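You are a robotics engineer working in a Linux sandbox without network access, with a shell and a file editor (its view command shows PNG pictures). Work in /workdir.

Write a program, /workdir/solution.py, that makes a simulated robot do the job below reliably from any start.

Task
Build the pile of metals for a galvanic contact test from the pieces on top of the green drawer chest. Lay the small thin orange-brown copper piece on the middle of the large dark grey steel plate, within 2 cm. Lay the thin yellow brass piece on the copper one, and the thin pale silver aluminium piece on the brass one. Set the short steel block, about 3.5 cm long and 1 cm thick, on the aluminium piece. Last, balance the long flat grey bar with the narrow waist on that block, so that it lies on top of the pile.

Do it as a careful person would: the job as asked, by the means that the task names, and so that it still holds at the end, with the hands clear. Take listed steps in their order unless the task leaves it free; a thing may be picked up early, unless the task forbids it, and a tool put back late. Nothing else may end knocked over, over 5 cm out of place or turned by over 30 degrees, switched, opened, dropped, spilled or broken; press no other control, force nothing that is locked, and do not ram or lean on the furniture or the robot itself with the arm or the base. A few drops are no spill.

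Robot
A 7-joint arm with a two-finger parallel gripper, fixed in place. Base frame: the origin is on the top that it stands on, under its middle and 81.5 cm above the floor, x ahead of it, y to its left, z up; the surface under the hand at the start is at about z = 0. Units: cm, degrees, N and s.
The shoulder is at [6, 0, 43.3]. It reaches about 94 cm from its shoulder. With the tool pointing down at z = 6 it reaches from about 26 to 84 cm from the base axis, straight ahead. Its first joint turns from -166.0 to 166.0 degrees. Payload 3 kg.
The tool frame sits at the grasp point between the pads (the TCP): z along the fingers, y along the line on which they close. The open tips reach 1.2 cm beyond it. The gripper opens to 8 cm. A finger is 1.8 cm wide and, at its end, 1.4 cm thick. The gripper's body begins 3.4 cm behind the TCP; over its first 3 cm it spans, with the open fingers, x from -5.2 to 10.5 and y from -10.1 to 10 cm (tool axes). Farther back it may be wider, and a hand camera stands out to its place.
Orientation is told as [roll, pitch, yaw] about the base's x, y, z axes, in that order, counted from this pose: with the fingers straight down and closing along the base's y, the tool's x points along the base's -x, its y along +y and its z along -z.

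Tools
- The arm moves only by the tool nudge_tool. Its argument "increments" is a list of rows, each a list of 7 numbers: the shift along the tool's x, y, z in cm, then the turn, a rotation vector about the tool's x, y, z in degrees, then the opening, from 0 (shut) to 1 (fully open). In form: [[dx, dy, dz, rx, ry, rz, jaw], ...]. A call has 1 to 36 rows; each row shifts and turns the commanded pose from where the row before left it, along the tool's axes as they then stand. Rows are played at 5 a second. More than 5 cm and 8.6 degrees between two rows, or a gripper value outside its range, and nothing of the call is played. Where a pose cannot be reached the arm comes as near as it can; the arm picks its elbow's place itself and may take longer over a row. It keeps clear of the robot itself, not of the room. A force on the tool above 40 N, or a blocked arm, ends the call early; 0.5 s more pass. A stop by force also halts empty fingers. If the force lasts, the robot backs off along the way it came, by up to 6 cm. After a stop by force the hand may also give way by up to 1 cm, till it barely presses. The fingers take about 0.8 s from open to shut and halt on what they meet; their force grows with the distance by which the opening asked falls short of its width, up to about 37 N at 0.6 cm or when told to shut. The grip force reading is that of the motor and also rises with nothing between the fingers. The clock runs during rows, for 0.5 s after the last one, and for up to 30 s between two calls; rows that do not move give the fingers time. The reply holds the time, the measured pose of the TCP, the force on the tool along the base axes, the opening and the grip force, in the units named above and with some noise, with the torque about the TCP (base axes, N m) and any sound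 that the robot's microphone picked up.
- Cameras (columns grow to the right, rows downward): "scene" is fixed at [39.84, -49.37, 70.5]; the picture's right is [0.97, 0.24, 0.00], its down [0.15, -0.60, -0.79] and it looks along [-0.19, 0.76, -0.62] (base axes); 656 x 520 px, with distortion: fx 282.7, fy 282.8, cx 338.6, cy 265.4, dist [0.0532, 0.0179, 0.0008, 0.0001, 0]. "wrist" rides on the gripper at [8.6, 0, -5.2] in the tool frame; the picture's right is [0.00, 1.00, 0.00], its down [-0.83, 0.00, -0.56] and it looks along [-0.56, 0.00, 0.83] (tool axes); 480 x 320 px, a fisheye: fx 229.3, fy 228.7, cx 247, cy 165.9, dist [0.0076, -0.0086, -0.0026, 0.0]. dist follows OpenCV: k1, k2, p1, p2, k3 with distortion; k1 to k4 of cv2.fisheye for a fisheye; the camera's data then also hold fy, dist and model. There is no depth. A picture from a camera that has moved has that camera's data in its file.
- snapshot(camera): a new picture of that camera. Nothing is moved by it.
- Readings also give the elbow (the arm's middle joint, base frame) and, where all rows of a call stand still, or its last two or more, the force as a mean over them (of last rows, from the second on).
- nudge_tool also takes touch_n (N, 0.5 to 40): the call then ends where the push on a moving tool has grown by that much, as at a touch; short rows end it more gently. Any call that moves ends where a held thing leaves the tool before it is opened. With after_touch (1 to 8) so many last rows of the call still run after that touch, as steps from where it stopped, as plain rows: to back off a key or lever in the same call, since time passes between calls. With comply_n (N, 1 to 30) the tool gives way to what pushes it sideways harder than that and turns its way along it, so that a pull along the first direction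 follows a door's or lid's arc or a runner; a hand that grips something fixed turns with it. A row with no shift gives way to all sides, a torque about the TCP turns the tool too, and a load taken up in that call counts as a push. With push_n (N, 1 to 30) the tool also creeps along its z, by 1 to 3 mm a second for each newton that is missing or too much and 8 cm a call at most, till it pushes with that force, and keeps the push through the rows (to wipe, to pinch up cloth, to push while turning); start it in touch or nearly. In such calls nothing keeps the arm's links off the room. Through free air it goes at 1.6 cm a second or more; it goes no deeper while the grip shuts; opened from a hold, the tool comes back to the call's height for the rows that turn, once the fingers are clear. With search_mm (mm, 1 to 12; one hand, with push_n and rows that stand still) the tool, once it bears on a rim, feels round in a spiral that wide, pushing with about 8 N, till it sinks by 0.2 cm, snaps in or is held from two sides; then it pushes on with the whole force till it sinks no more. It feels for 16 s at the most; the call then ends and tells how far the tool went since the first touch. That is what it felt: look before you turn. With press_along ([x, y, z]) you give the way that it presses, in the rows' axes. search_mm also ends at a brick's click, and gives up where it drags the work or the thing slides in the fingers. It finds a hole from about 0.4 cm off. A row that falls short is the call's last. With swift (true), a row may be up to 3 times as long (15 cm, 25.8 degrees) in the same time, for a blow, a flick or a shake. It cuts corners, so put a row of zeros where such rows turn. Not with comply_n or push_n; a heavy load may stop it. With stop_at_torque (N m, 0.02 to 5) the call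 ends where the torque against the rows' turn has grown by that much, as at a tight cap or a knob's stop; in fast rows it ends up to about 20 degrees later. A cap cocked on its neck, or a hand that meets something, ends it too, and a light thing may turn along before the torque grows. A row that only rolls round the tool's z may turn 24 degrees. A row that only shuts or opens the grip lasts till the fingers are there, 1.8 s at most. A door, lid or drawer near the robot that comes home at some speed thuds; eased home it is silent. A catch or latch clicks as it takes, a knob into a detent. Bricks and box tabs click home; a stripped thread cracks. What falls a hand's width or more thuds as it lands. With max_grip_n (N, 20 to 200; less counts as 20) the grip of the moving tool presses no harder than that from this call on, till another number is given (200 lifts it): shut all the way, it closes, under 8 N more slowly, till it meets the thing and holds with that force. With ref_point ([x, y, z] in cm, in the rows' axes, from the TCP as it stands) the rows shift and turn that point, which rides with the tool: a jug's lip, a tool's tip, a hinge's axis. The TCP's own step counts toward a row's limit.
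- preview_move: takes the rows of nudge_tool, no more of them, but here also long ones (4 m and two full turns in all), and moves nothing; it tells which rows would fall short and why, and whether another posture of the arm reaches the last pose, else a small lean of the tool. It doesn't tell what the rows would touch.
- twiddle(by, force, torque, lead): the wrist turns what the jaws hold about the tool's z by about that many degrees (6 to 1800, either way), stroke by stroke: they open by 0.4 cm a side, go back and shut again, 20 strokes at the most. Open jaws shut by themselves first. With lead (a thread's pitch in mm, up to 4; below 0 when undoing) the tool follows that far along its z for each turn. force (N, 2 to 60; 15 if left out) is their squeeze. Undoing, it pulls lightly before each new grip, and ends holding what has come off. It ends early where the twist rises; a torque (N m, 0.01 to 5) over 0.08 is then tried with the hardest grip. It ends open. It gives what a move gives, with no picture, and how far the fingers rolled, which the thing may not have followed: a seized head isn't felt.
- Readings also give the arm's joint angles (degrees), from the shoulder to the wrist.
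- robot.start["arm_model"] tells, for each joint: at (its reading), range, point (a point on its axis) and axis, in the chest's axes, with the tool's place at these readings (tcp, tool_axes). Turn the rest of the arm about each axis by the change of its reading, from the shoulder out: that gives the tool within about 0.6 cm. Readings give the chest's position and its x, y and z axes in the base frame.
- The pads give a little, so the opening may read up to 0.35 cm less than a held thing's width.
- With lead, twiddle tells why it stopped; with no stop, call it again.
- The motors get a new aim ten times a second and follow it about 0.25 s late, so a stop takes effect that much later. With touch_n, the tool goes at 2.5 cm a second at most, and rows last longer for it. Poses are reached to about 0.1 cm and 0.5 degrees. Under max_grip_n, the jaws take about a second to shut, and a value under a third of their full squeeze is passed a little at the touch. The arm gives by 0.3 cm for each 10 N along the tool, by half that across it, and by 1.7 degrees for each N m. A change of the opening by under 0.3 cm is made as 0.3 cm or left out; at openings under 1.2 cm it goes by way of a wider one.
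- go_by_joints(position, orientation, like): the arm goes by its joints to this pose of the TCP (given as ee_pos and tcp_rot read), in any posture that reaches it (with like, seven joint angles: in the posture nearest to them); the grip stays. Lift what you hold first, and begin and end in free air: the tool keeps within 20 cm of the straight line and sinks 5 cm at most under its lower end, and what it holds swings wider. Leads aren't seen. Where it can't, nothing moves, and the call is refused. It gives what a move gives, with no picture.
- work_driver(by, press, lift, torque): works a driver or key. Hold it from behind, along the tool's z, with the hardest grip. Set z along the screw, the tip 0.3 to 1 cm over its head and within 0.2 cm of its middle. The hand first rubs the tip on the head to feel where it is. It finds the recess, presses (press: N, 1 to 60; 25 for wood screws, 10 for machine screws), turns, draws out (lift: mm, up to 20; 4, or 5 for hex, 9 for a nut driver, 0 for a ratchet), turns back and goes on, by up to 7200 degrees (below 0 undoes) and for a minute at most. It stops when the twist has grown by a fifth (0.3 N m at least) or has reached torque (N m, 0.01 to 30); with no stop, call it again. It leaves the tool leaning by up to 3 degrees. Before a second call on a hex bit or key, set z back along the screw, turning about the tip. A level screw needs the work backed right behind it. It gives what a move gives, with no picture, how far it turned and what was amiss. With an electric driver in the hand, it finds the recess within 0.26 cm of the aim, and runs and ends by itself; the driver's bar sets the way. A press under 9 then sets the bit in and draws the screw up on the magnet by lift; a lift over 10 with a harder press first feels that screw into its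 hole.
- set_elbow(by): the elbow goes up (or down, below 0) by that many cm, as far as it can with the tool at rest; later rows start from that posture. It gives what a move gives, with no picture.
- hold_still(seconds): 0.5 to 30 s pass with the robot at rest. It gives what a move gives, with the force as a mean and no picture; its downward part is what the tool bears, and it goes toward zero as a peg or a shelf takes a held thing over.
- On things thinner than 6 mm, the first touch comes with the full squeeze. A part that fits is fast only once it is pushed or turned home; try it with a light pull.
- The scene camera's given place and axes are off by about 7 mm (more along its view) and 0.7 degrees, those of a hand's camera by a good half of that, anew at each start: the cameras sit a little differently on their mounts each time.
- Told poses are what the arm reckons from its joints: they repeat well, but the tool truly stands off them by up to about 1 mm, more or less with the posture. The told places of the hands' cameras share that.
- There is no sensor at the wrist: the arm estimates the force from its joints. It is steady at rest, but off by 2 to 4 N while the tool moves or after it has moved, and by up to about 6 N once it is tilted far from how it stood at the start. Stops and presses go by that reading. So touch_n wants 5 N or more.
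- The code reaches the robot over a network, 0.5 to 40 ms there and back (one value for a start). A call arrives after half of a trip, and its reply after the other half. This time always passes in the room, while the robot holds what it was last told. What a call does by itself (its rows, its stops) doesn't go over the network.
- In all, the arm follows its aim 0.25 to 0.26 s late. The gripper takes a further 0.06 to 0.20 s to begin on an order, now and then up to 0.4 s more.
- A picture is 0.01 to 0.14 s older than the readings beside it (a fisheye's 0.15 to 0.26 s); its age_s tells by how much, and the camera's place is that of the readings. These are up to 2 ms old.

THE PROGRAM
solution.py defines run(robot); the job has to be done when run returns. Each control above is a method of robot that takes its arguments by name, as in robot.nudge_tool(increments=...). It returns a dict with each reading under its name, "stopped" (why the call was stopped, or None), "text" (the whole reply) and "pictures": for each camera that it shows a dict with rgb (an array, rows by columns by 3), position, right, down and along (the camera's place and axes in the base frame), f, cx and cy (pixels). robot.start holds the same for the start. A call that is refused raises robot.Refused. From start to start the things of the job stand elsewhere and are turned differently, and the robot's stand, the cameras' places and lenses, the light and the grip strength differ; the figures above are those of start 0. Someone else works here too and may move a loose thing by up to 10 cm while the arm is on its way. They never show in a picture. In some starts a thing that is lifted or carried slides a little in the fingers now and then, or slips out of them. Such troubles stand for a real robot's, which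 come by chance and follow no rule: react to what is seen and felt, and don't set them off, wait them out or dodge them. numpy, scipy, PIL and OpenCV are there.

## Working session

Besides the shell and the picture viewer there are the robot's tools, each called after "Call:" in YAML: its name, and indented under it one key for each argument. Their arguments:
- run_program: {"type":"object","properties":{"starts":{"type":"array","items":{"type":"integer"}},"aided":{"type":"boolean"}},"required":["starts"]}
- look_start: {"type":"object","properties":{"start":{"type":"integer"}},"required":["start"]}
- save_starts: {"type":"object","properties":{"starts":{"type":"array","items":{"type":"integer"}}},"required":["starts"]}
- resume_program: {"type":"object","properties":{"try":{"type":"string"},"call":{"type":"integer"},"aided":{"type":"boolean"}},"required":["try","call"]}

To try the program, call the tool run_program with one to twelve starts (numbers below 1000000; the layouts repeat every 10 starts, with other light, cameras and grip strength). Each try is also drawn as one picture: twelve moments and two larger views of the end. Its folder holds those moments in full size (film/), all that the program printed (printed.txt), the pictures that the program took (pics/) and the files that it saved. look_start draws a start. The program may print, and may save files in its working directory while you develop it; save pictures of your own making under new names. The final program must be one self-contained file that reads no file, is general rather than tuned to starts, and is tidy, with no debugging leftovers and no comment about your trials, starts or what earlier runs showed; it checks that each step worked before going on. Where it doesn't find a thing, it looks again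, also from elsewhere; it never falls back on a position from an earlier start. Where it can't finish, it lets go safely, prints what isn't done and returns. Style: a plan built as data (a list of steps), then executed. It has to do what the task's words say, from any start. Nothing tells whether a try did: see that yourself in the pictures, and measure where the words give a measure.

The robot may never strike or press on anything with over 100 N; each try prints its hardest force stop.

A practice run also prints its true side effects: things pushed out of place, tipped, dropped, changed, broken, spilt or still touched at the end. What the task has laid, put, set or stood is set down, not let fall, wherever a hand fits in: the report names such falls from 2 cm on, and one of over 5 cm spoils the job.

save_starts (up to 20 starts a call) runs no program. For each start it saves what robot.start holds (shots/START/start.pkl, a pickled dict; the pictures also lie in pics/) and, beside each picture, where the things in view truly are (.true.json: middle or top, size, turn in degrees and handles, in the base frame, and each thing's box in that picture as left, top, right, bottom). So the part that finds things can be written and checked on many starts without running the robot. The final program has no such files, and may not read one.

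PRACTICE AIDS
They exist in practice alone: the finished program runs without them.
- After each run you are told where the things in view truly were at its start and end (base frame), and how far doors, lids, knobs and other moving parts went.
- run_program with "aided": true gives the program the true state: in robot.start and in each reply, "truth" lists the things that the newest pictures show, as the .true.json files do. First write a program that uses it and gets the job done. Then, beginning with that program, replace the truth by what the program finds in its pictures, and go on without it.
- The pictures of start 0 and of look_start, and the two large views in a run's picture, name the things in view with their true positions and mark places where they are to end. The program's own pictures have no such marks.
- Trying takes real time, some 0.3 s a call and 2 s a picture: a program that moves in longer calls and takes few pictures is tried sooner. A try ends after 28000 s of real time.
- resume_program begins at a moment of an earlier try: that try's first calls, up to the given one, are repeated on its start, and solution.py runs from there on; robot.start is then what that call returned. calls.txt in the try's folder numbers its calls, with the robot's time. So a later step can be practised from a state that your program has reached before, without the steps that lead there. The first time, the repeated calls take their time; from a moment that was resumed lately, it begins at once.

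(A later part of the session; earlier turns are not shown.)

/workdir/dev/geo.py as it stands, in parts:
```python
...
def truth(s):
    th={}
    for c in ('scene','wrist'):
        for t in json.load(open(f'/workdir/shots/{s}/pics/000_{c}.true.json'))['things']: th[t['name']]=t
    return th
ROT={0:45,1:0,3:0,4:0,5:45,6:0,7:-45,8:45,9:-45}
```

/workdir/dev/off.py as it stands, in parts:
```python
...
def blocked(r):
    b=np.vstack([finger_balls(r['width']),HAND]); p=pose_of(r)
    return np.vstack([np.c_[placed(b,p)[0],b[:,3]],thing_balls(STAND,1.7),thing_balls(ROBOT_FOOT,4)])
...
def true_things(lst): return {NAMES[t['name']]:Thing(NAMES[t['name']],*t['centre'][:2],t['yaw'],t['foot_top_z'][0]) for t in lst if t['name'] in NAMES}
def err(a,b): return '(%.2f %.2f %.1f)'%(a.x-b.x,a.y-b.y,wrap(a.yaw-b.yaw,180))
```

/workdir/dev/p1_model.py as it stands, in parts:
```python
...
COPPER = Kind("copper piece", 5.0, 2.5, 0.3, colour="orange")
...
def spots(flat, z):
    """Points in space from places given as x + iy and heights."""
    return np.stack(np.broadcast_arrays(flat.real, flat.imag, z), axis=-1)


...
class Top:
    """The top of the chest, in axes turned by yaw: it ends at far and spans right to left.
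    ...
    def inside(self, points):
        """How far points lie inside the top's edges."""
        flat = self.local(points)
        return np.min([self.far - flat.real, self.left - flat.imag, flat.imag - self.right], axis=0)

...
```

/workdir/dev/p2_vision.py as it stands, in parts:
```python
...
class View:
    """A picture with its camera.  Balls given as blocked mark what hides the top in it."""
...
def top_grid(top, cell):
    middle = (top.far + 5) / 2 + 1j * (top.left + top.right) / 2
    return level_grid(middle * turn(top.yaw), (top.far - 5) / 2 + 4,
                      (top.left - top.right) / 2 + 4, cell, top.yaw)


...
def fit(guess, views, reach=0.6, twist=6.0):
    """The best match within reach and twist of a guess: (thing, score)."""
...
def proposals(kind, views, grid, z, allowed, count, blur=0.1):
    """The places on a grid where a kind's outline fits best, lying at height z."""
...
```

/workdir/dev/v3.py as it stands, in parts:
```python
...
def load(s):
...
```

```bash
cd /workdir; ls -la . dev; cat dev/p1_model.py
```

```text
.:
total 36
drwxr-xr-x  8 agent agent 4096 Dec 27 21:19 .
drwxr-xr-x 22 root  root  4096 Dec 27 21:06 ..
drwxr-xr-x  3 agent agent 4096 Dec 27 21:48 dev
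drwxr-xr-x  2 agent agent 4096 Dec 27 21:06 pics
drwxr-xr-x 14 agent agent 4096 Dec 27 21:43 runs
drwxr-xr-x 20 agent agent 4096 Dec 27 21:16 shots
-rw-r--r--  1 agent agent 2006 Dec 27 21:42 solution.py
drwxr-xr-x  3 agent agent 4096 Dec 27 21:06 start0
drwxr-xr-x  2 agent agent 4096 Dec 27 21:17 view

dev:
total 84
drwxr-xr-x 3 agent agent  4096 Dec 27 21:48 .
drwxr-xr-x 8 agent agent  4096 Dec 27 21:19 ..
drwxr-xr-x 2 agent agent  4096 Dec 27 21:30 __pycache__
-rw-r--r-- 1 agent agent  1263 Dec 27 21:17 geo.py
-rw-r--r-- 1 agent agent  3700 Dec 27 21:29 lab.py
-rw-r--r-- 1 agent agent  1204 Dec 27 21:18 motion0.py
-rw-r--r-- 1 agent agent  1270 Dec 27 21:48 off.py
-rw-r--r-- 1 agent agent  8971 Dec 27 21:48 p1_model.py
-rw-r--r-- 1 agent agent 16371 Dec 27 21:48 p2_vision.py
-rw-r--r-- 1 agent agent  1471 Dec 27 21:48 t1.py
-rw-r--r-- 1 agent agent   730 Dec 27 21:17 v1.py
-rw-r--r-- 1 agent agent   445 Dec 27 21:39 v2.py
-rw-r--r-- 1 agent agent  3997 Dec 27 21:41 v3.py
-rw-r--r-- 1 agent agent   689 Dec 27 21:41 v4.py
-rw-r--r-- 1 agent agent  1013 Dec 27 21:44 v5.py
"""Build the pile of metals for a galvanic contact test.

The program surveys the top of the drawer chest with the wrist camera, finds the pieces by
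their outlines and then works through PLAN.  Each step is checked by touch, by the width of
the grip and by a picture, and is done again where the check fails.

Lengths are in cm and angles in degrees, in the robot's base frame unless said otherwise.
A pose of the hand is (x, y, z, yaw, tilt): yaw turns it about the vertical, and tilt leans
it about the line on which the fingers close, raising the wrist camera when above zero.
"""
import itertools
from dataclasses import dataclass, replace

import cv2
import numpy as np
from scipy.optimize import least_squares
from scipy.spatial.transform import Rotation


# ---------------------------------------------------------------- the things and the plan

@dataclass(frozen=True)
class Kind:
    """A flat thing; width is that at its middle, and ends = (length, width) of wider ends."""
    name: str
    length: float
    width: float
    thick: float
    colour: str = "grey"
    ends: tuple = ()

    def sides(self):
        """The straight stretches of the outline, anticlockwise, each as (from, to) in x + iy."""
        a, b = self.length / 2, self.width / 2
        if not self.ends:
            half = [(a - b * 1j, a + b * 1j), (a + b * 1j, -a + b * 1j)]
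        else:
            c, d = a - self.ends[0], self.ends[1] / 2
            waist = c - 3 * (d - b)
            half = [(c - d * 1j, a - d * 1j), (a - d * 1j, a + d * 1j), (a + d * 1j, c + d * 1j),
                    (waist + b * 1j, -waist + b * 1j)]
        return half + [(-p, -q) for p, q in half]


@dataclass(frozen=True)
class Thing:
    """Where a thing lies: its middle, its turn and the height of its underside."""
    kind: Kind
    x: float
    y: float
    yaw: float
    z: float = 0.0

    @property
    def xy(self):
        return np.array([self.x, self.y])

    @property
    def top(self):
        return self.z + self.kind.thick

    def box(self):
        """(middle, half sizes, yaw) of the box that holds the thing."""
        kind = self.kind
        width = kind.ends[1] if kind.ends else kind.width
        return ((self.x, self.y, self.z + kind.thick / 2),
                (kind.length / 2, width / 2, kind.thick / 2), self.yaw)


@dataclass(frozen=True)
class Step:
    """Put piece on the middle of onto, no farther from that middle than within."""
    piece: Kind
    onto: Kind
    within: float


PLATE = Kind("steel plate", 14.0, 10.0, 0.8)
COPPER = Kind("copper piece", 5.0, 2.5, 0.3, colour="orange")
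BRASS = Kind("brass piece", 5.0, 2.5, 0.3, colour="yellow")
ALUMINIUM = Kind("aluminium piece", 5.0, 2.5, 0.3)
BLOCK = Kind("steel block", 3.5, 1.4, 1.0)
BAR = Kind("flat bar", 15.0, 1.25, 0.4, ends=(2.8, 2.2))
TAPE = Kind("tape measure", 7.2, 3.4, 6.7, colour="blue")

PLAN = [
    Step(COPPER, onto=PLATE, within=1.2),
    Step(BRASS, onto=COPPER, within=0.8),
    Step(ALUMINIUM, onto=BRASS, within=0.8),
    Step(BLOCK, onto=ALUMINIUM, within=0.8),
    Step(BAR, onto=BLOCK, within=1.0),
]


class Setback(Exception):
    """Something did not go as planned; the step may be tried again."""


# ---------------------------------------------------------------- geometry

DOWN = np.diag([-1.0, 1.0, -1.0])               # the tool's axes with the fingers straight down
SHOULDER = np.array([6.0, 0.0, 43.3])
UPPER_ARM, FOREARM, FOREARM_BEND = 32.7, 39.3, 12.1
WRIST_BACK, WRIST_ASIDE = 20.7, 8.8             # from the TCP to the wrist's middle
STAND = ((-2.7, 4.35, 8.3), (17.3, 17.05, 1.7), 0.0)     # the slab that carries the arm
ROBOT_FOOT = ((1.5, 0.0, 17.0), (11.5, 9.0, 7.0), 0.0)
PEDESTAL_RADIUS = 11.5
COLUMN_RADIUS = 8.0
TIP_AHEAD, TIP_HALF_WIDTH = 1.25, 0.9           # the fingertips, from the TCP
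FULL_OPENING = 8.0


def turn(angle):
    """The unit complex number for an angle."""
    return np.exp(1j * np.radians(angle))


def heading(angle):
    return np.array([np.cos(np.radians(angle)), np.sin(np.radians(angle))])


def wrap(angle, period=360.0):
    return (angle + period / 2) % period - period / 2


def spots(flat, z):
    """Points in space from places given as x + iy and heights."""
    return np.stack(np.broadcast_arrays(flat.real, flat.imag, z), axis=-1)


def tool_axes(poses):
    return Rotation.from_euler("ZY", np.asarray(poses)[..., 3:5], degrees=True).as_matrix() @ DOWN


def tip_drop(tilt):
    """How far the lowest corner of the fingertips lies under the TCP."""
    return TIP_AHEAD * np.cos(np.radians(tilt)) + TIP_HALF_WIDTH * abs(np.sin(np.radians(tilt)))


def box_distance(points, box, rounding=0.0):
    """Signed distance of points from an upright box."""
    middle, half, yaw = box
    flat = (points[..., 0] - middle[0] + 1j * (points[..., 1] - middle[1])) * turn(-yaw)
    outside = [abs(along) - size + rounding
               for along, size in zip((flat.real, flat.imag, points[..., 2] - middle[2]), half)]
    deepest = np.maximum(np.maximum(outside[0], outside[1]), outside[2])
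    return np.sqrt(sum(np.maximum(o, 0) ** 2 for o in outside)) + np.minimum(deepest, 0) - rounding


def box_balls(low, high, radius):
    """Balls (x, y, z, radius) that line a box from inside."""
    axes = [np.linspace(a + radius, b - radius, 1 + int(np.ceil((b - a) / (2 * radius) - 1.001)))
            for a, b in zip(low, high)]
    return np.array([(*p, radius) for p in itertools.product(*axes)
                     if any(c in (axis[0], axis[-1]) for c, axis in zip(p, axes))])


def thing_balls(box, radius):
    middle, half, yaw = box
    balls = box_balls(-np.array(half), half, radius)
    flat = (balls[:, 0] + 1j * balls[:, 1]) * turn(yaw)
    return np.c_[spots(flat, balls[:, 2]) + middle, balls[:, 3]]


FINGER = np.vstack([box_balls((-0.9, 0.0, -0.8), (0.9, 1.45, TIP_AHEAD), 0.35),
                    box_balls((-1.05, 0.6, -3.4), (1.05, 2.65, -0.8), 0.55)])
HAND = np.vstack([
    box_balls((-2.1, -10.2, -6.0), (2.1, 10.2, -3.4), 0.8),
    box_balls((-2.9, -10.3, -11.0), (2.9, 10.3, -6.0), 1.3),
    box_balls((-5.2, -1.5, -7.9), (-2.5, 1.5, -4.4), 0.6),
    [(x, 0, -9.1 + 0.42 * (x - 3), 0.6) for x in (3, 4, 5, 6, 7)],
    [(9.1, y, -6.3, 1.7) for y in (-0.5, 0.5)],
    [(x, -6.8, -13.0, 2.4) for x in (-1, 1)],
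    [(0, 0, -13.5, 4.4), (0, 0, -17.5, 4.6), (0, 0, -21.5, 5.0), (0, 0, -25.5, 5.0)]])


def finger_balls(opening):
    """The balls of both fingers, in the tool's frame."""
    left = FINGER + (0, opening / 2, 0, 0)
    return np.vstack([left, left * (1, -1, 1, 1)])


def placed(balls, poses):
    """Middles of balls given in the tool's frame, for each pose: poses x balls x 3."""
    poses = np.atleast_2d(poses)
    return poses[:, None, :3] + balls[:, :3] @ tool_axes(poses).transpose(0, 2, 1)


def arm_shape(poses):
    """The arm for each pose, lying in one plane with the tool's axis.

    Returns the middles of balls along it, their radii, and how much room the joints have left,
    scaled to compare with cm.
    """
    along = tool_axes(poses)[:, :, 2]
    hub = poses[:, :3] - WRIST_BACK * along
    out = hub - SHOULDER
    out -= along * (out * along).sum(1, keepdims=True)
    out /= np.linalg.norm(out, axis=1, keepdims=True)
    wrist = hub - WRIST_ASIDE * out
    ahead, below = (((wrist - SHOULDER) * axis).sum(1) for axis in (out, along))
    reach = np.hypot(ahead, below)
    cosine = (reach ** 2 + FOREARM ** 2 - UPPER_ARM ** 2) / (2 * reach * FOREARM)
    slope = np.arctan2(ahead, below) - np.arccos(np.clip(cosine, -1, 1))
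    forearm = np.sin(slope)[:, None] * out + np.cos(slope)[:, None] * along
    side = np.cross(along, out)
    middles = np.stack([wrist, wrist + 8 * side, wrist - 12 * forearm + 6 * side,
                        wrist - 25 * forearm, wrist - FOREARM * forearm], axis=1)
    twist = poses[:, 3] - np.degrees(np.arctan2(hub[:, 1], hub[:, 0] - SHOULDER[0]))
    room = np.min([3 * (reach - 20.0), 71.5 - reach, (np.degrees(slope) - FOREARM_BEND + 34) / 2,
                   (twist + 110) / 5, (200 - twist) / 5], axis=0)
    return middles, np.array([5.5, 5.5, 6.0, 7.5, 11.0]), room


@dataclass(frozen=True)
class Top:
    """The top of the chest, in axes turned by yaw: it ends at far and spans right to left.

    wall is 1 or -1 where a wall stands behind its left or its right edge.
    """
    yaw: float
    far: float
    right: float
    left: float
    wall: int

    def local(self, points):
        return (points[..., 0] + 1j * points[..., 1]) * turn(-self.yaw)

    def inside(self, points):
        """How far points lie inside the top's edges."""
        flat = self.local(points)
        return np.min([self.far - flat.real, self.left - flat.imag, flat.imag - self.right], axis=0)

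    def before_wall(self, points):
        """How far points lie before the edge that has the wall behind it."""
        across = self.local(points).imag
        return self.left - across if self.wall > 0 else across - self.right
```

```bash
cd /workdir; cat dev/p2_vision.py
```

```text
# ---------------------------------------------------------------- seeing

class View:
    """A picture with its camera.  Balls given as blocked mark what hides the top in it."""

    def __init__(self, camera, blocked, mount=None):
        self.camera, self.blocked = camera, blocked
        self.log = np.log(camera["rgb"].astype(np.float32) + 10)
        self.remount(mount)

    def placing(self, mount):
        """The camera's place and axes, corrected by mount: a shift and a turn in its own axes."""
        axes = np.array([self.camera[name] for name in ("right", "down", "along")]).T
        return (self.camera["position"] + axes @ mount[:3],
                axes @ Rotation.from_rotvec(mount[3:], degrees=True).as_matrix())

    def remount(self, mount):
        """Adopt a correction of the camera's mount; None while it is not known."""
        self.position, self.axes = self.placing(np.zeros(6) if mount is None else mount)
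        height, width = self.log.shape[:2]
        free = np.zeros((height, width), np.uint8)
        if self.camera["model"] == "fisheye":
            cv2.circle(free, (width // 2, height // 2), int(0.485 * width), 1, -1)
        else:
            free[:] = 1
        slack = 0.7 if mount is None else 0.15
        ranges = np.linalg.norm(self.blocked[:, :3] - self.position, axis=1)
        for ball, distance, pixel in zip(self.blocked, ranges, self.project(self.blocked[:, :3])):
            if distance > 4 and pixel[0] > -999:
                radius = 1.25 * self.camera["f"] * (ball[3] + slack) / distance
                cv2.circle(free, tuple(pixel.astype(int).tolist()), int(radius), 0, -1)
        self.free = free

    def project(self, points, mount=None):
        """The pixels of points; far outside the picture for points beside or behind the lens."""
        camera, k = self.camera, self.camera["dist"]
        position, axes = (self.position, self.axes) if mount is None else self.placing(mount)
        x, y, z = np.moveaxis((points - position) @ axes, -1, 0)
        aside = np.hypot(x, y) + 1e-9
        angle = np.arctan2(aside, z)
        if camera["model"] == "fisheye":
            scale = angle * np.polyval([*k[3::-1], 1], angle ** 2) / aside
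            u, v = x * scale, y * scale
        else:
            x, y = x / np.maximum(z, 0.1), y / np.maximum(z, 0.1)
            square = x * x + y * y
            scale = np.polyval([k[4], k[1], k[0], 1], square)
            u = x * scale + 2 * k[2] * x * y + k[3] * (square + 2 * x * x)
            v = y * scale + 2 * k[3] * x * y + k[2] * (square + 2 * y * y)
        pixels = np.stack([camera["f"] * u + camera["cx"], camera["fy"] * v + camera["cy"]], -1)
        pixels[angle > 1.2] = -9999
        return pixels

    def sample(self, points, image=None):
        """The picture's values at a grid of points, and which of these points it shows."""
        pixels = self.project(points).astype(np.float32)
        values = cv2.remap(self.log if image is None else image, pixels, None, cv2.INTER_LINEAR,
                           borderMode=cv2.BORDER_REPLICATE)
        return values, cv2.remap(self.free, pixels, None, cv2.INTER_NEAREST) > 0

    def edges(self, grid, z):
        """The edges seen on a level grid, and where it is seen.

        Each edge is a complex number: its size tells how clear the edge is, from 0 to 1, and
        its angle is twice that of the edge's normal, so that dark on light equals light on dark.
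        """
        cell = abs(grid[0, 1] - grid[0, 0])
        values, seen = self.sample(spots(grid, z))
        if seen.mean() < 0.02:
            return np.zeros(grid.shape, np.complex64), np.zeros(grid.shape, bool)
        pixel = np.linalg.norm(spots(grid[seen][::17], z) - self.position, axis=1).mean()
        blur = max(1.0, 1.1 * pixel / self.camera["f"] / cell)
        values = cv2.GaussianBlur(values, (0, 0), blur)
        slope = cv2.Sobel(values, -1, 1, 0) + 1j * cv2.Sobel(values, -1, 0, 1)
        slope *= (grid[0, 1] - grid[0, 0]) / cell
        power = (abs(slope) ** 2).mean(-1).astype(np.float32)
        near = np.ones((2 * round(1.5 * blur) + 1,) * 2, np.uint8)
        clear = (slope ** 2).mean(-1) / (cv2.dilate(power, near) + 8 * np.median(power[seen]))
        seen = cv2.erode(seen.astype(np.uint8), near) > 0
        return (clear * seen).astype(np.complex64), seen

    def tint(self, thing):
        """The thing's colour against what lies around it: log red, green, blue; or None."""
        steps = np.linspace(-1, 1, 9)
        square = steps[None] + 1j * steps[:, None]
        middle = thing.x + 1j * thing.y
        face = 0.4 * (square.real * thing.kind.length + 1j * square.imag * thing.kind.width)
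        own, own_seen = self.sample(spots(middle + face * turn(thing.yaw), thing.top))
        around, around_seen = self.sample(spots(middle + 6 * square, 0.0))
        if own_seen.mean() < 0.3 or around_seen.mean() < 0.2:
            return None
        return np.median(own[own_seen], axis=0) - np.median(around[around_seen], axis=0)


def level_grid(middle, half_length, half_width, cell, yaw=0.0):
    """A grid of places, as x + iy, round a middle."""
    along, across = (np.arange(-round(half / cell), round(half / cell) + 1) * cell
                     for half in (half_length, half_width))
    return middle + (along[None] + 1j * across[:, None]) * turn(yaw)


def top_grid(top, cell):
    middle = (top.far + 5) / 2 + 1j * (top.left + top.right) / 2
    return level_grid(middle * turn(top.yaw), (top.far - 5) / 2 + 4,
                      (top.left - top.right) / 2 + 4, cell, top.yaw)


def outline(kind, spacing):
    """Points along a kind's outline, their outward normals, and the side that each is on."""
    points, normals, sides = [], [], []
    for side, (start, end) in enumerate(kind.sides()):
        count = int(np.clip(abs(end - start) / spacing, 4, 24))
        points.append(start + (end - start) * (np.arange(count) + 1) / (count + 1))
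        normals += [(end - start) / abs(end - start) / 1j] * count
        sides += [side] * count
    return np.concatenate(points), np.array(normals), np.array(sides)


def colour_of(thing, views):
    """Whether the thing looks orange, yellow or grey; None where no view shows it."""
    tints = [tint for tint in (view.tint(thing) for view in views) if tint is not None]
    if not tints:
        return None
    red, green, blue = np.array(tints).T
    if np.median(red - blue) < 0.3:
        return "grey"
    return "orange" if np.median((red - green) / np.maximum(red - blue, 0.1)) > 0.34 else "yellow"


class Outline:
    """Measures how well a kind's outline matches the edges that some views show near a guess."""
    CELL = 0.06

    def __init__(self, guess, views, reach):
        self.guess = guess
        self.points, self.normals, sides = outline(guess.kind, 0.2)
        self.by_side = np.eye(sides.max() + 1, dtype=np.float32)[sides]
        half_length, half_width, _ = guess.box()[1]
        self.grid = level_grid(guess.x + 1j * guess.y, half_length + reach + 1,
                               half_width + reach + 1 + 0.25 * half_length, self.CELL, guess.yaw)
        self.layers = []
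        outward = self.normals * turn(guess.yaw)
        for view in views:
            lens = complex(*view.position[:2] - guess.xy)
            foot = ((lens - self.points * turn(guess.yaw)) / outward).real
            foot_shows = foot * guess.kind.thick / (view.position[2] - guess.z) > 0.3
            for z, weights in ((guess.top, np.ones(len(sides))), (guess.z, 0.5 * foot_shows)):
                if weights.any():
                    clear, seen = view.edges(self.grid, z)
                    self.layers.append((np.dstack([clear.real, clear.imag, seen]), weights))

    def scores(self, shifts, turns):
        """The match, from 0 to 1, for shifts (x + iy along the guess's axes) and turns."""
        spin = turn(turns)[:, None]
        cells = (shifts[:, None] + self.points * spin) / self.CELL
        rows, columns = self.grid.shape
        cells = np.dstack([cells.real + columns // 2, cells.imag + rows // 2]).astype(np.float32)
        doubled = (self.normals * spin * turn(self.guess.yaw)) ** 2
        match, weight = 0.0, 0.0
        for layer, weights in self.layers:
            real, imaginary, seen = np.moveaxis(cv2.remap(layer, cells, None, cv2.INTER_LINEAR), 2, 0)
            match = match + ((real * doubled.real + imaginary * doubled.imag) * weights) @ self.by_side
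            weight = weight + (seen * weights) @ self.by_side
        counts = self.by_side.sum(0)
        shown = np.minimum(weight / counts, 1)
        sides = np.maximum(match / (weight + 1e-3), 0) + 0.02
        return ((np.sqrt(sides) * shown).sum(1) / np.maximum(shown.sum(1), 0.7 * len(counts))) ** 2


def fit(guess, views, reach=0.6, twist=6.0):
    """The best match within reach and twist of a guess: (thing, score)."""
    matcher = Outline(guess, views, reach)
    shift, angle = 0j, 0.0
    cell, angle_cell = 0.14, min(4.0, 24 / guess.kind.length)
    for _ in range(3):
        shifts, turns = np.meshgrid(level_grid(shift, reach, reach, cell).ravel(),
                                    angle + level_grid(0, twist, 0, angle_cell).real)
        shifts, turns = shifts.ravel(), turns.ravel()
        scores = np.concatenate([matcher.scores(shifts[i:i + 4000], turns[i:i + 4000])
                                 for i in range(0, len(shifts), 4000)])
        shift, angle = shifts[scores.argmax()], turns[scores.argmax()]
        reach, twist, cell, angle_cell = cell, angle_cell, cell / 3, angle_cell / 3
    shift *= turn(guess.yaw)
    return (replace(guess, x=guess.x + shift.real, y=guess.y + shift.imag, yaw=guess.yaw + angle),
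            float(scores.max()))


def proposals(kind, views, grid, z, allowed, count, blur=0.1):
    """The places on a grid where a kind's outline fits best, lying at height z."""
    cell = abs(grid[0, 1] - grid[0, 0])
    grid_yaw = np.degrees(np.angle(grid[0, 1] - grid[0, 0]))
    maps = [view.edges(grid, z + kind.thick) for view in views]
    clear = sum(edges for edges, _ in maps) / (sum(seen for _, seen in maps) + 0.5)
    clear = cv2.GaussianBlur(np.dstack([clear.real, clear.imag]).astype(np.float32), (0, 0),
                             blur / cell)
    points, normals, sides = outline(kind, 0.3)
    pad = int(np.ceil(abs(points).max() / cell)) + 1
    real, imaginary = (np.pad(clear[..., part], pad) for part in (0, 1))
    rows, columns = grid.shape
    best, best_yaw = np.zeros(grid.shape, np.float32), np.zeros(grid.shape)
    for yaw in np.arange(0, 180, min(7.5, 45 / kind.length)):
        cells = points * turn(yaw) / cell + pad * (1 + 1j)
        score = 0
        for side in range(sides.max() + 1):
            doubled = (normals[sides == side][0] * turn(yaw + grid_yaw)) ** 2
            facing = real * float(doubled.real) + imaginary * float(doubled.imag)
            stretch = [facing[round(c.imag):, round(c.real):][:rows, :columns]
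                       for c in cells[sides == side]]
            score = score + np.sqrt(np.maximum(sum(stretch) / len(stretch), 0))
        best_yaw[score > best] = yaw + grid_yaw
        best = np.maximum(best, score)
    best *= allowed
    found = []
    while len(found) < count and best.max() > 0:
        at = np.unravel_index(best.argmax(), best.shape)
        found.append(Thing(kind, grid[at].real, grid[at].imag, best_yaw[at], z))
        best[abs(grid - grid[at]) < 1.5] = 0
    return found


def find_top(views, towards):
    """The dark, plain, level rectangle that reaches out from the robot, roughly towards an angle."""
    grid = level_grid(0j, 110, 110, 0.5)
    votes = np.zeros(grid.shape + (2,), np.float32)
    for view in views:
        smooth = cv2.GaussianBlur(view.log, (0, 0), 1.2)
        grey = smooth.mean(-1)
        grain = cv2.blur(abs(grey - cv2.GaussianBlur(grey, (0, 0), 3)), (7, 7))
        looks = np.dstack([grey, grain, smooth[..., 1] - smooth[..., 0]])
        values, seen = view.sample(spots(grid, 0.0), looks)
        grey, grain, green = np.moveaxis(values, -1, 0)
        near = seen & (abs(grid) < 70) & ((grid * turn(-towards)).real > 10)
        plain = grain < max(0.022, 2.5 * np.percentile(grain[near], 10))
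        sample = near & plain & (grey <= np.percentile(grey[near & plain], 50))
        neutral = abs(green - np.median(green[sample])) < 0.09
        light = grey > np.median(grey[sample]) + 0.42
        votes[..., 0] += seen * np.where(plain & neutral & ~light, 1, -1)
        votes[..., 1] += seen * np.where(plain & neutral & light, 1, -1)
    votes = np.clip(votes, -1, 1)

    def best_at(yaw):
        strip = level_grid(55 * turn(yaw), 45, 60, 0.5, yaw) / 0.5 + 220 * (1 + 1j)
        top, wall = np.moveaxis(cv2.remap(votes, strip.real.astype(np.float32),
                                          strip.imag.astype(np.float32), cv2.INTER_LINEAR), 2, 0)
        sums = top.cumsum(1)
        left, right = sums[120:].cumsum(0), sums[119::-1].cumsum(0)
        far = (left.max(0) + right.max(0)).argmax()
        to_left, to_right = left[:, far].argmax() + 1, right[:, far].argmax() + 1
        beyond_left = wall[120 + to_left:, :far + 1][4:30].sum()
        beyond_right = wall[:120 - to_right, :far + 1][-30:-4].sum()
        return (left[:, far].max() + right[:, far].max(),
                Top(yaw, 10.25 + far / 2, -0.25 - to_right / 2, to_left / 2 - 0.25,
                    1 if beyond_left > beyond_right else -1))

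    yaw = max(np.arange(towards - 75, towards + 76, 2.5), key=lambda angle: best_at(angle)[0])
    return max((best_at(yaw + change) for change in np.arange(-2.5, 2.6, 0.25)),
               key=lambda result: result[0])[1]


def find_mount(views, top):
    """The correction of the wrist camera's mount that makes the views agree, or None.

    The small bright pieces serve as landmarks.
    """
    grid = top_grid(top, 0.2)
    marks = proposals(COPPER, views, grid, 0.0, top.inside(spots(grid, 0.0)) > 0, 4, blur=0.35)
    sightings = []
    for number, mark in enumerate(marks):
        for view in views:
            thing, score = fit(mark, [view], reach=1.4, twist=8)
            if score > 0.55:
                sightings.append((number, view, view.project(np.array([[*thing.xy, thing.top]]))[0]))
    if len(sightings) < 8:
        return None

    def misses(unknowns):
        mount, shifts = unknowns[:6], unknowns[6:].reshape(-1, 2)
        pixels = [view.project(np.array([[*(marks[n].xy + shifts[n]), marks[n].top]]), mount)[0] - seen
                  for n, view, seen in sightings]
        return np.concatenate([*pixels, 0.6 * mount, 0.01 * shifts.ravel()])

    return least_squares(misses, np.zeros(6 + 2 * len(marks)), loss="soft_l1", f_scale=0.4).x[:6]


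def find_tape(views, top):
    """The tape measure, by the blue disc on each of its upright faces; or None."""
    grid = top_grid(top, 0.5)
    blues = []
    for view in views:
        smooth = cv2.GaussianBlur(view.log, (0, 0), 1.0)
        blue = smooth[..., 2] - smooth[..., 0]
        blues.append(np.clip((blue - np.median(blue[view.free > 0]) - 0.2) / 0.2, 0, 1))
    votes = sum(cv2.blur(np.multiply(*view.sample(spots(grid, TAPE.thick / 2), blue)), (9, 9)) ** 0.5
                for view, blue in zip(views, blues))
    votes = np.nan_to_num(votes) * (top.inside(spots(grid, 0.0)) > 0)
    ring = turn(np.arange(0, 360, 22.5))
    disc = np.concatenate([2.3 * ring, 3.2 * ring[ring.imag < 0.8]])
    wanted = np.where(abs(disc) < 2.7, 1.0, -1.0)
    middle, yaw, score = grid.ravel()[votes.argmax()], 0.0, 0.0
    for reach, cell, twist, angle_cell in ((3.0, 0.5, 90, 10), (0.6, 0.15, 10, 2.5)):
        middles, yaws = (a.ravel() for a in np.meshgrid(
            level_grid(middle, reach, reach, cell), yaw + level_grid(0, twist, 0, angle_cell).real))
        scores = np.zeros(len(yaws))
        for view, blue in zip(views, blues):
            side = np.sign(((complex(*view.position[:2]) - middles) * turn(-yaws)).imag)
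            flat = middles[:, None] + (disc.real + 1.6j * side[:, None]) * turn(yaws)[:, None]
            scores += np.multiply(*view.sample(spots(flat, 3.3 + disc.imag), blue)) @ wanted / len(ring)
        middle, yaw, score = middles[scores.argmax()], yaws[scores.argmax()], scores.max()
    return Thing(TAPE, middle.real, middle.imag, yaw) if score > 0.6 else None
```

```bash
cd /workdir/dev; cat off.py t1.py geo.py lab.py
```

```text
import pickle,glob,time,sys,os
exec(open('/workdir/dev/p1_model.py').read()+open('/workdir/dev/p2_vision.py').read())
import geo
def pose_of(r):
    R=Rotation.from_euler('xyz',r['tcp_rot'],degrees=True); yaw,tilt,_=R.as_euler('ZYX',degrees=True); return np.array([*r['ee_pos'],yaw,tilt])
def blocked(r):
    b=np.vstack([finger_balls(r['width']),HAND]); p=pose_of(r)
    return np.vstack([np.c_[placed(b,p)[0],b[:,3]],thing_balls(STAND,1.7),thing_balls(ROBOT_FOOT,4)])
def start_views(d):
    p=pose_of(d); m,r,_=arm_shape(p[None]); e=np.array(d['elbow'])
    arm=np.vstack([np.c_[np.linspace(m[0,0],e,6),np.full(6,8)],np.c_[np.linspace(e,SHOULDER,5),np.full(5,8)],np.c_[np.linspace(SHOULDER,SHOULDER-(0,0,24),5),np.full(5,8)]])
    return [View(d['pictures']['scene'],np.vstack([blocked(d),arm])),View(d['pictures']['wrist'],blocked(d))],np.degrees(np.arctan2(p[1],p[0]))
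NAMES={'copper coupon':COPPER,'brass coupon':BRASS,'aluminium coupon':ALUMINIUM,'mould base plate':PLATE,'gauge block':BLOCK,'tensile bar':BAR,'tape measure':TAPE}
def true_things(lst): return {NAMES[t['name']]:Thing(NAMES[t['name']],*t['centre'][:2],t['yaw'],t['foot_top_z'][0]) for t in lst if t['name'] in NAMES}
def err(a,b): return '(%.2f %.2f %.1f)'%(a.x-b.x,a.y-b.y,wrap(a.yaw-b.yaw,180))
from off import *
for s in sorted(map(int,os.listdir('/workdir/shots'))):
    t=time.time(); v,tw=start_views(geo.start(s)); top=find_top(v,tw); print(s,geo.ROT[s%10],'%.1f %.1f %.1f %.1f %d'%(top.yaw,top.far,top.right,top.left,top.wall),'%.1fs'%(time.time()-t))
for s in (0,1,3,4,5,6,7,8,9):
    S=[pickle.load(open(f,'rb')) for f in sorted(glob.glob(f'/workdir/runs/004_start{s}/snap*.pkl'))[1:]]
    th=geo.truth(s); th.update(geo.truth(s+10)); T=true_things(th.values())
    v,tw=start_views(geo.start(s)); top=find_top(v,tw)
    views=[View(d['cam'],blocked(d['last'])) for d in S]
    t=time.time(); m=find_mount(views,top); t1=time.time()-t
    for w in views: w.remount(m)
    top=find_top(views,top.yaw)
    print(s,m.round(2),'%.1fs'%t1,'top %.1f %.1f %.1f %.1f %d'%(top.yaw,top.far,top.right,top.left,top.wall))
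    t=time.time(); tape=find_tape(views,top); print('   tape',tape and TAPE in T and err(tape,T[TAPE]),'%.1fs'%(time.time()-t))
    grid=top_grid(top,.15)
    for k in (PLATE,BAR,COPPER,BLOCK):
        t=time.time(); out=[]
        for g in proposals(k,views,grid,0.,top.inside(spots(grid,0.))>0,5 if k in(COPPER,BLOCK) else 2):
            f,sc=fit(g,views); n=min(T.values(),key=lambda t:np.linalg.norm(t.xy-f.xy))
            out.append('%.2f %s %s'%(sc,colour_of(f,views)[:2],n.kind.name[:7]+(err(f,n) if np.linalg.norm(n.xy-f.xy)<1 else '~%d'%np.linalg.norm(n.xy-f.xy))))
        print('  ',k.name[:7],' | '.join(out),'%.1fs'%(time.time()-t))
import numpy as np, cv2, pickle, json
def project(cam, P):
    P=np.asarray(P,float)-cam['position']
    x,y,z=P@cam['right'],P@cam['down'],P@cam['along']
    d=cam['dist']
    if cam['model']=='fisheye':
        r=np.hypot(x,y); t=np.arctan2(r,z); t2=t*t
        s=t*(1+t2*(d[0]+t2*(d[1]+t2*(d[2]+t2*d[3]))))/np.maximum(r,1e-9)
        u,v=x*s,y*s; ok=t<1.3
    else:
        ok=z>1; z=np.maximum(z,1); a,b=x/z,y/z; r2=a*a+b*b
        k=1+r2*(d[0]+r2*(d[1]+r2*d[4]))
        u=a*k+2*d[2]*a*b+d[3]*(r2+2*a*a); v=b*k+d[2]*(r2+2*b*b)+2*d[3]*a*b
    return np.stack([cam['f']*u+cam['cx'],cam['fy']*v+cam['cy']],-1),ok
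def ortho(cam,x0,x1,y0,y1,res,z=0,rot=0):
    xs=np.arange(x0,x1,res); ys=np.arange(y1,y0,-res)
    X,Y=np.meshgrid(xs,ys); c,s=np.cos(np.radians(rot)),np.sin(np.radians(rot))
    uv,ok=project(cam,np.stack([c*X-s*Y,s*X+c*Y,0*X+z],-1))
    uv[~ok]=-10
    return cv2.remap(cam['rgb'],uv[...,0].astype('f'),uv[...,1].astype('f'),cv2.INTER_LINEAR)
def start(s): return pickle.load(open(f'/workdir/shots/{s}/start.pkl','rb'))
def truth(s):
    th={}
    for c in ('scene','wrist'):
        for t in json.load(open(f'/workdir/shots/{s}/pics/000_{c}.true.json'))['things']: th[t['name']]=t
    return th
ROT={0:45,1:0,3:0,4:0,5:45,6:0,7:-45,8:45,9:-45}
"""experiment helpers"""
import numpy as np, time, os, sys, pickle
from scipy.spatial.transform import Rotation as Rot
R0=np.diag([-1.,1,-1])
def rot(rpy): return Rot.from_euler('xyz',rpy,degrees=True).as_matrix()@R0
def rpy(R): return Rot.from_matrix(R@R0).as_euler('xyz',degrees=True)
def hand(yaw,tilt=0,roll=0): return Rot.from_euler('ZYX',[yaw,tilt,roll],degrees=True).as_matrix()@R0
class Kin:
    def __init__(s,start):
        m=start['arm_model']; C=np.array(start['chest axes']).T; o=np.array(start['chest position'])
        s.q0=np.array(m['at']); s.lim=np.array(m['range']); s.pt=np.array(m['point'])@C.T+o; s.ax=np.array(m['axis'])@C.T
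        s.ax/=np.linalg.norm(s.ax,axis=1)[:,None]
        s.p=C@m['tcp']+o; s.R=C@np.array(m['tool_axes']).T
    def fk(s,q):
        R=np.eye(3); t=np.zeros(3); P=[];A=[]
        for i in range(7):
            P.append(R@s.pt[i]+t); A.append(R@s.ax[i])
            Ri=Rot.from_rotvec(s.ax[i]*(q[i]-s.q0[i]),degrees=True).as_matrix()
            t=t+R@(s.pt[i]-Ri@s.pt[i]); R=R@Ri
        return R@s.p+t,R@s.R,np.array(P),np.array(A)
    def ik(s,p,R,yaw):
        az=np.degrees(np.arctan2(p[1],p[0]-6))
        q=np.array([az,20,0,135,0,25,az-yaw],float)
        for it in range(60):
            pp,RR,P,A=s.fk(q); e=np.r_[p-pp,30*Rot.from_matrix(R@RR.T).as_rotvec()]
            J=np.vstack([np.cross(A,pp-P).T,30*A.T]); J=np.vstack([J,[0,0,30,0,0,0,0]]); e=np.r_[e,-30*np.radians(q[2])]
            dq=np.linalg.solve(J.T@J+1*np.eye(7),J.T@e); q+=np.degrees(dq*min(1,.3/np.abs(dq).max()))
            if np.abs(e).max()<.02: break
        return q
class Arm:
    def __init__(s,robot): s.r=robot; s.last=robot.start; s.jaw=1.; s.kin=Kin(robot.start); s.n=0
    def pose(s): return np.array(s.last['ee_pos']),rot(s.last['tcp_rot'])
    def show(s,tag=''):
        l=s.last; print(tag,'->',l['ee_pos'],l['tcp_rot'],'F',l.get('mean force',l['contact_force']),'w',l['width'],l['grip_force'],[round(x) for x in l['joint angles']],l['stopped'],'t',l['clock'])
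    def rows(s,p,R,step=4.,turn=8.,jaw=None):
        p0,Ra=s.pose(); rv=Rot.from_matrix(Ra.T@R).as_rotvec(degrees=True)
        n=int(max(1,np.ceil(np.linalg.norm(p-p0)/step),np.ceil(np.linalg.norm(rv)/turn)))
        out=[]
        if jaw is not None: s.jaw=jaw
        for i in range(n):
            Ri=Ra@Rot.from_rotvec(rv*i/n,degrees=True).as_matrix()
            out.append([*map(float,Ri.T@(p-p0)/n),*map(float,rv/n),s.jaw])
        return out
    def go(s,p,R,step=4.,jaw=None,quiet=False,**k):
        rows=s.rows(np.array(p,float),R,step,jaw=jaw)
        for i in range(0,len(rows),36):
            s.last=s.r.nudge_tool(increments=rows[i:i+36],**k)
            if s.last['stopped']: break
        if not quiet: s.show('go %s'%np.round(p,2))
        return s.last
    def rel(s,d,n=1,jaw=None,still=0,**k):
        if jaw is not None: s.jaw=jaw
        _,R=s.pose(); d=R.T@np.array(d,float)/n
        s.last=s.r.nudge_tool(increments=[[*map(float,d),0,0,0,s.jaw]]*n+[[0,0,0,0,0,0,s.jaw]]*still,**k); s.show('rel'); return s.last
    def joints(s,p,yaw,tilt=0,roll=0):
        R=hand(yaw,tilt,roll); q=s.kin.ik(np.array(p,float),R,yaw)
        s.last=s.r.go_by_joints(position=[*map(float,p)],orientation=[*map(float,rpy(R))],like=[*map(float,q)]); s.show('joints %s %s'%(p,np.round(q)))
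    def snap(s,cam='wrist',tag=None):
        r=s.r.snapshot(camera=cam); s.n+=1
        pickle.dump(dict(cam=r['pictures'][cam],truth=r.get('truth'),last={k:v for k,v in s.last.items() if k not in('pictures','truth')},tag=tag,name=cam),open(f'snap{s.n:03d}.pkl','wb'))
        if r.get('truth'): s.truth={**getattr(s,'truth',{}),**{t['name'].split()[0]:t for t in r['truth']}}
        return r
```

```bash
cd /workdir/dev; cat > t2.py <<'EOF'
from off import *
for s in (0,1,3,4,5,6,7,8,9):
    S=[pickle.load(open(f,'rb')) for f in sorted(glob.glob(f'/workdir/runs/004_start{s}/snap*.pkl'))[1:]]
    th=geo.truth(s); th.update(geo.truth(s+10)); T=true_things(th.values())
    views=[View(d['cam'],blocked(d['last'])) for d in S]
    sh=5 if s==3 else 0
    top=Top(geo.ROT[s],85,-19+sh,27+sh,1)
    grid = top_grid(top, 0.2)
    marks = proposals(COPPER, views, grid, 0.0, top.inside(spots(grid, 0.0)) > 0, 4, blur=0.35)
    print(s)
    for mk in marks:
        n=min(T.values(),key=lambda t:np.linalg.norm(t.xy-mk.xy))
        print('  ',n.kind.name,err(mk,n),[round(fit(mk,[v],1.4,8)[1],2) for v in views])
EOF
python t2.py
```

```text
0
   copper piece (0.12 -0.12 0.0) [0.81, 0.82, 0.91, 0.84, 0.8, 0.82, 0.9, 0.0]
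   brass piece (0.19 -0.30 -1.0) [0.82, 0.76, 0.0, 0.91, 0.89, 0.87, 0.29, 0.88]
   aluminium piece (-0.01 -0.33 1.5) [0.0, 0.78, 0.0, 0.0, 0.91, 0.0, 0.03, 0.89]
   flat bar (4.08 -3.02 -7.0) [0.37, 0.34, 0.31, 0.34, 0.31, 0.26, 0.31, 0.02]
1
   steel block (-12.10 1.90 -60.5) [0.16, 0.15, 0.0, 0.0, 0.17, 0.0, 0.17, 0.18]
   copper piece (-0.20 0.90 0.0) [0.85, 0.75, 0.0, 0.91, 0.83, 0.74, 0.71, 0.89]
   tape measure (1.40 3.50 5.5) [0.11, 0.12, 0.12, 0.2, 0.15, 0.18, 0.14, 0.0]
   steel block (-10.50 1.70 -53.0) [0.12, 0.1, 0.0, 0.0, 0.17, 0.0, 0.18, 0.18]
3
   copper piece (0.10 0.50 0.0) [0.75, 0.0, 0.0, 0.78, 0.84, 0.71, 0.7, 0.82]
   aluminium piece (0.60 0.20 -3.0) [0.83, 0.7, 0.0, 0.0, 0.79, 0.19, 0.69, 0.81]
   brass piece (0.70 0.60 0.0) [0.05, 0.69, 0.0, 0.41, 0.78, 0.0, 0.01, 0.81]
   aluminium piece (-14.00 -1.80 79.5) [0.16, 0.16, 0.0, 0.0, 0.16, 0.0, 0.16, 0.21]
4
   copper piece (-0.20 -0.40 0.0) [0.32, 0.15, 0.0, 0.9, 0.86, 0.53, 0.12, 0.81]
   tape measure (0.90 3.50 -6.5) [0.26, 0.19, 0.0, 0.24, 0.21, 0.23, 0.18, 0.26]
   aluminium piece (-13.70 -1.80 -63.5) [0.16, 0.14, 0.0, 0.0, 0.16, 0.0, 0.17, 0.17]
   aluminium piece (0.50 0.20 -3.5) [0.89, 0.76, 0.0, 0.0, 0.9, 0.65, 0.73, 0.87]
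5
   copper piece (-0.33 -0.04 0.0) [0.79, 0.8, 0.86, 0.72, 0.68, 0.85, 0.04, 0.0]
   brass piece (0.22 0.32 -1.5) [0.87, 0.76, 0.0, 0.01, 0.83, 0.46, 0.73, 0.86]
   aluminium piece (0.18 0.08 -1.0) [0.9, 0.89, 0.0, 0.9, 0.8, 0.83, 0.82, 0.89]
   steel block (0.01 0.04 3.5) [0.27, 0.29, 0.0, 0.0, 0.21, 0.35, 0.23, 0.34]
6
   copper piece (0.40 -0.20 0.0) [0.78, 0.75, 0.84, 0.71, 0.66, 0.76, 0.84, 0.0]
   aluminium piece (-0.40 0.00 -1.5) [0.82, 0.74, 0.0, 0.0, 0.69, 0.72, 0.69, 0.78]
   brass piece (-0.50 -0.20 -3.5) [0.79, 0.56, 0.0, 0.0, 0.74, 0.43, 0.54, 0.73]
   brass piece (-13.90 -8.20 26.5) [0.18, 0.15, 0.0, 0.0, 0.2, 0.0, 0.14, 0.17]
7
   copper piece (0.03 0.10 0.0) [0.82, 0.79, 0.79, 0.62, 0.64, 0.77, 0.22, 0.0]
   aluminium piece (0.15 -0.05 -2.5) [0.75, 0.77, 0.0, 0.86, 0.87, 0.02, 0.0, 0.84]
   brass piece (0.03 -0.12 2.5) [0.35, 0.6, 0.0, 0.0, 0.81, 0.0, 0.45, 0.79]
   flat bar (4.46 -2.83 3.0) [0.3, 0.33, 0.3, 0.28, 0.31, 0.29, 0.21, 0.0]
8
   copper piece (0.11 -0.23 0.0) [0.78, 0.81, 0.84, 0.67, 0.71, 0.82, 0.9, 0.0]
   aluminium piece (0.34 0.78 2.0) [0.0, 0.68, 0.0, 0.0, 0.87, 0.0, 0.0, 0.74]
   brass piece (0.42 0.65 0.5) [0.85, 0.03, 0.02, 0.9, 0.86, 0.88, 0.86, 0.92]
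   steel block (-0.05 0.01 -3.5) [0.33, 0.24, 0.0, 0.33, 0.25, 0.32, 0.33, 0.35]
9
   copper piece (-0.02 0.02 0.0) [0.02, 0.68, 0.83, 0.09, 0.74, 0.26, 0.88, 0.0]
   aluminium piece (0.46 -0.15 -1.5) [0.86, 0.72, 0.0, 0.0, 0.82, 0.14, 0.69, 0.87]
   brass piece (0.31 -0.12 0.0) [0.9, 0.87, 0.0, 0.89, 0.78, 0.78, 0.79, 0.85]
   tape measure (2.35 1.42 -49.0) [0.19, 0.17, 0.0, 0.14, 0.12, 0.19, 0.24, 0.24]
```

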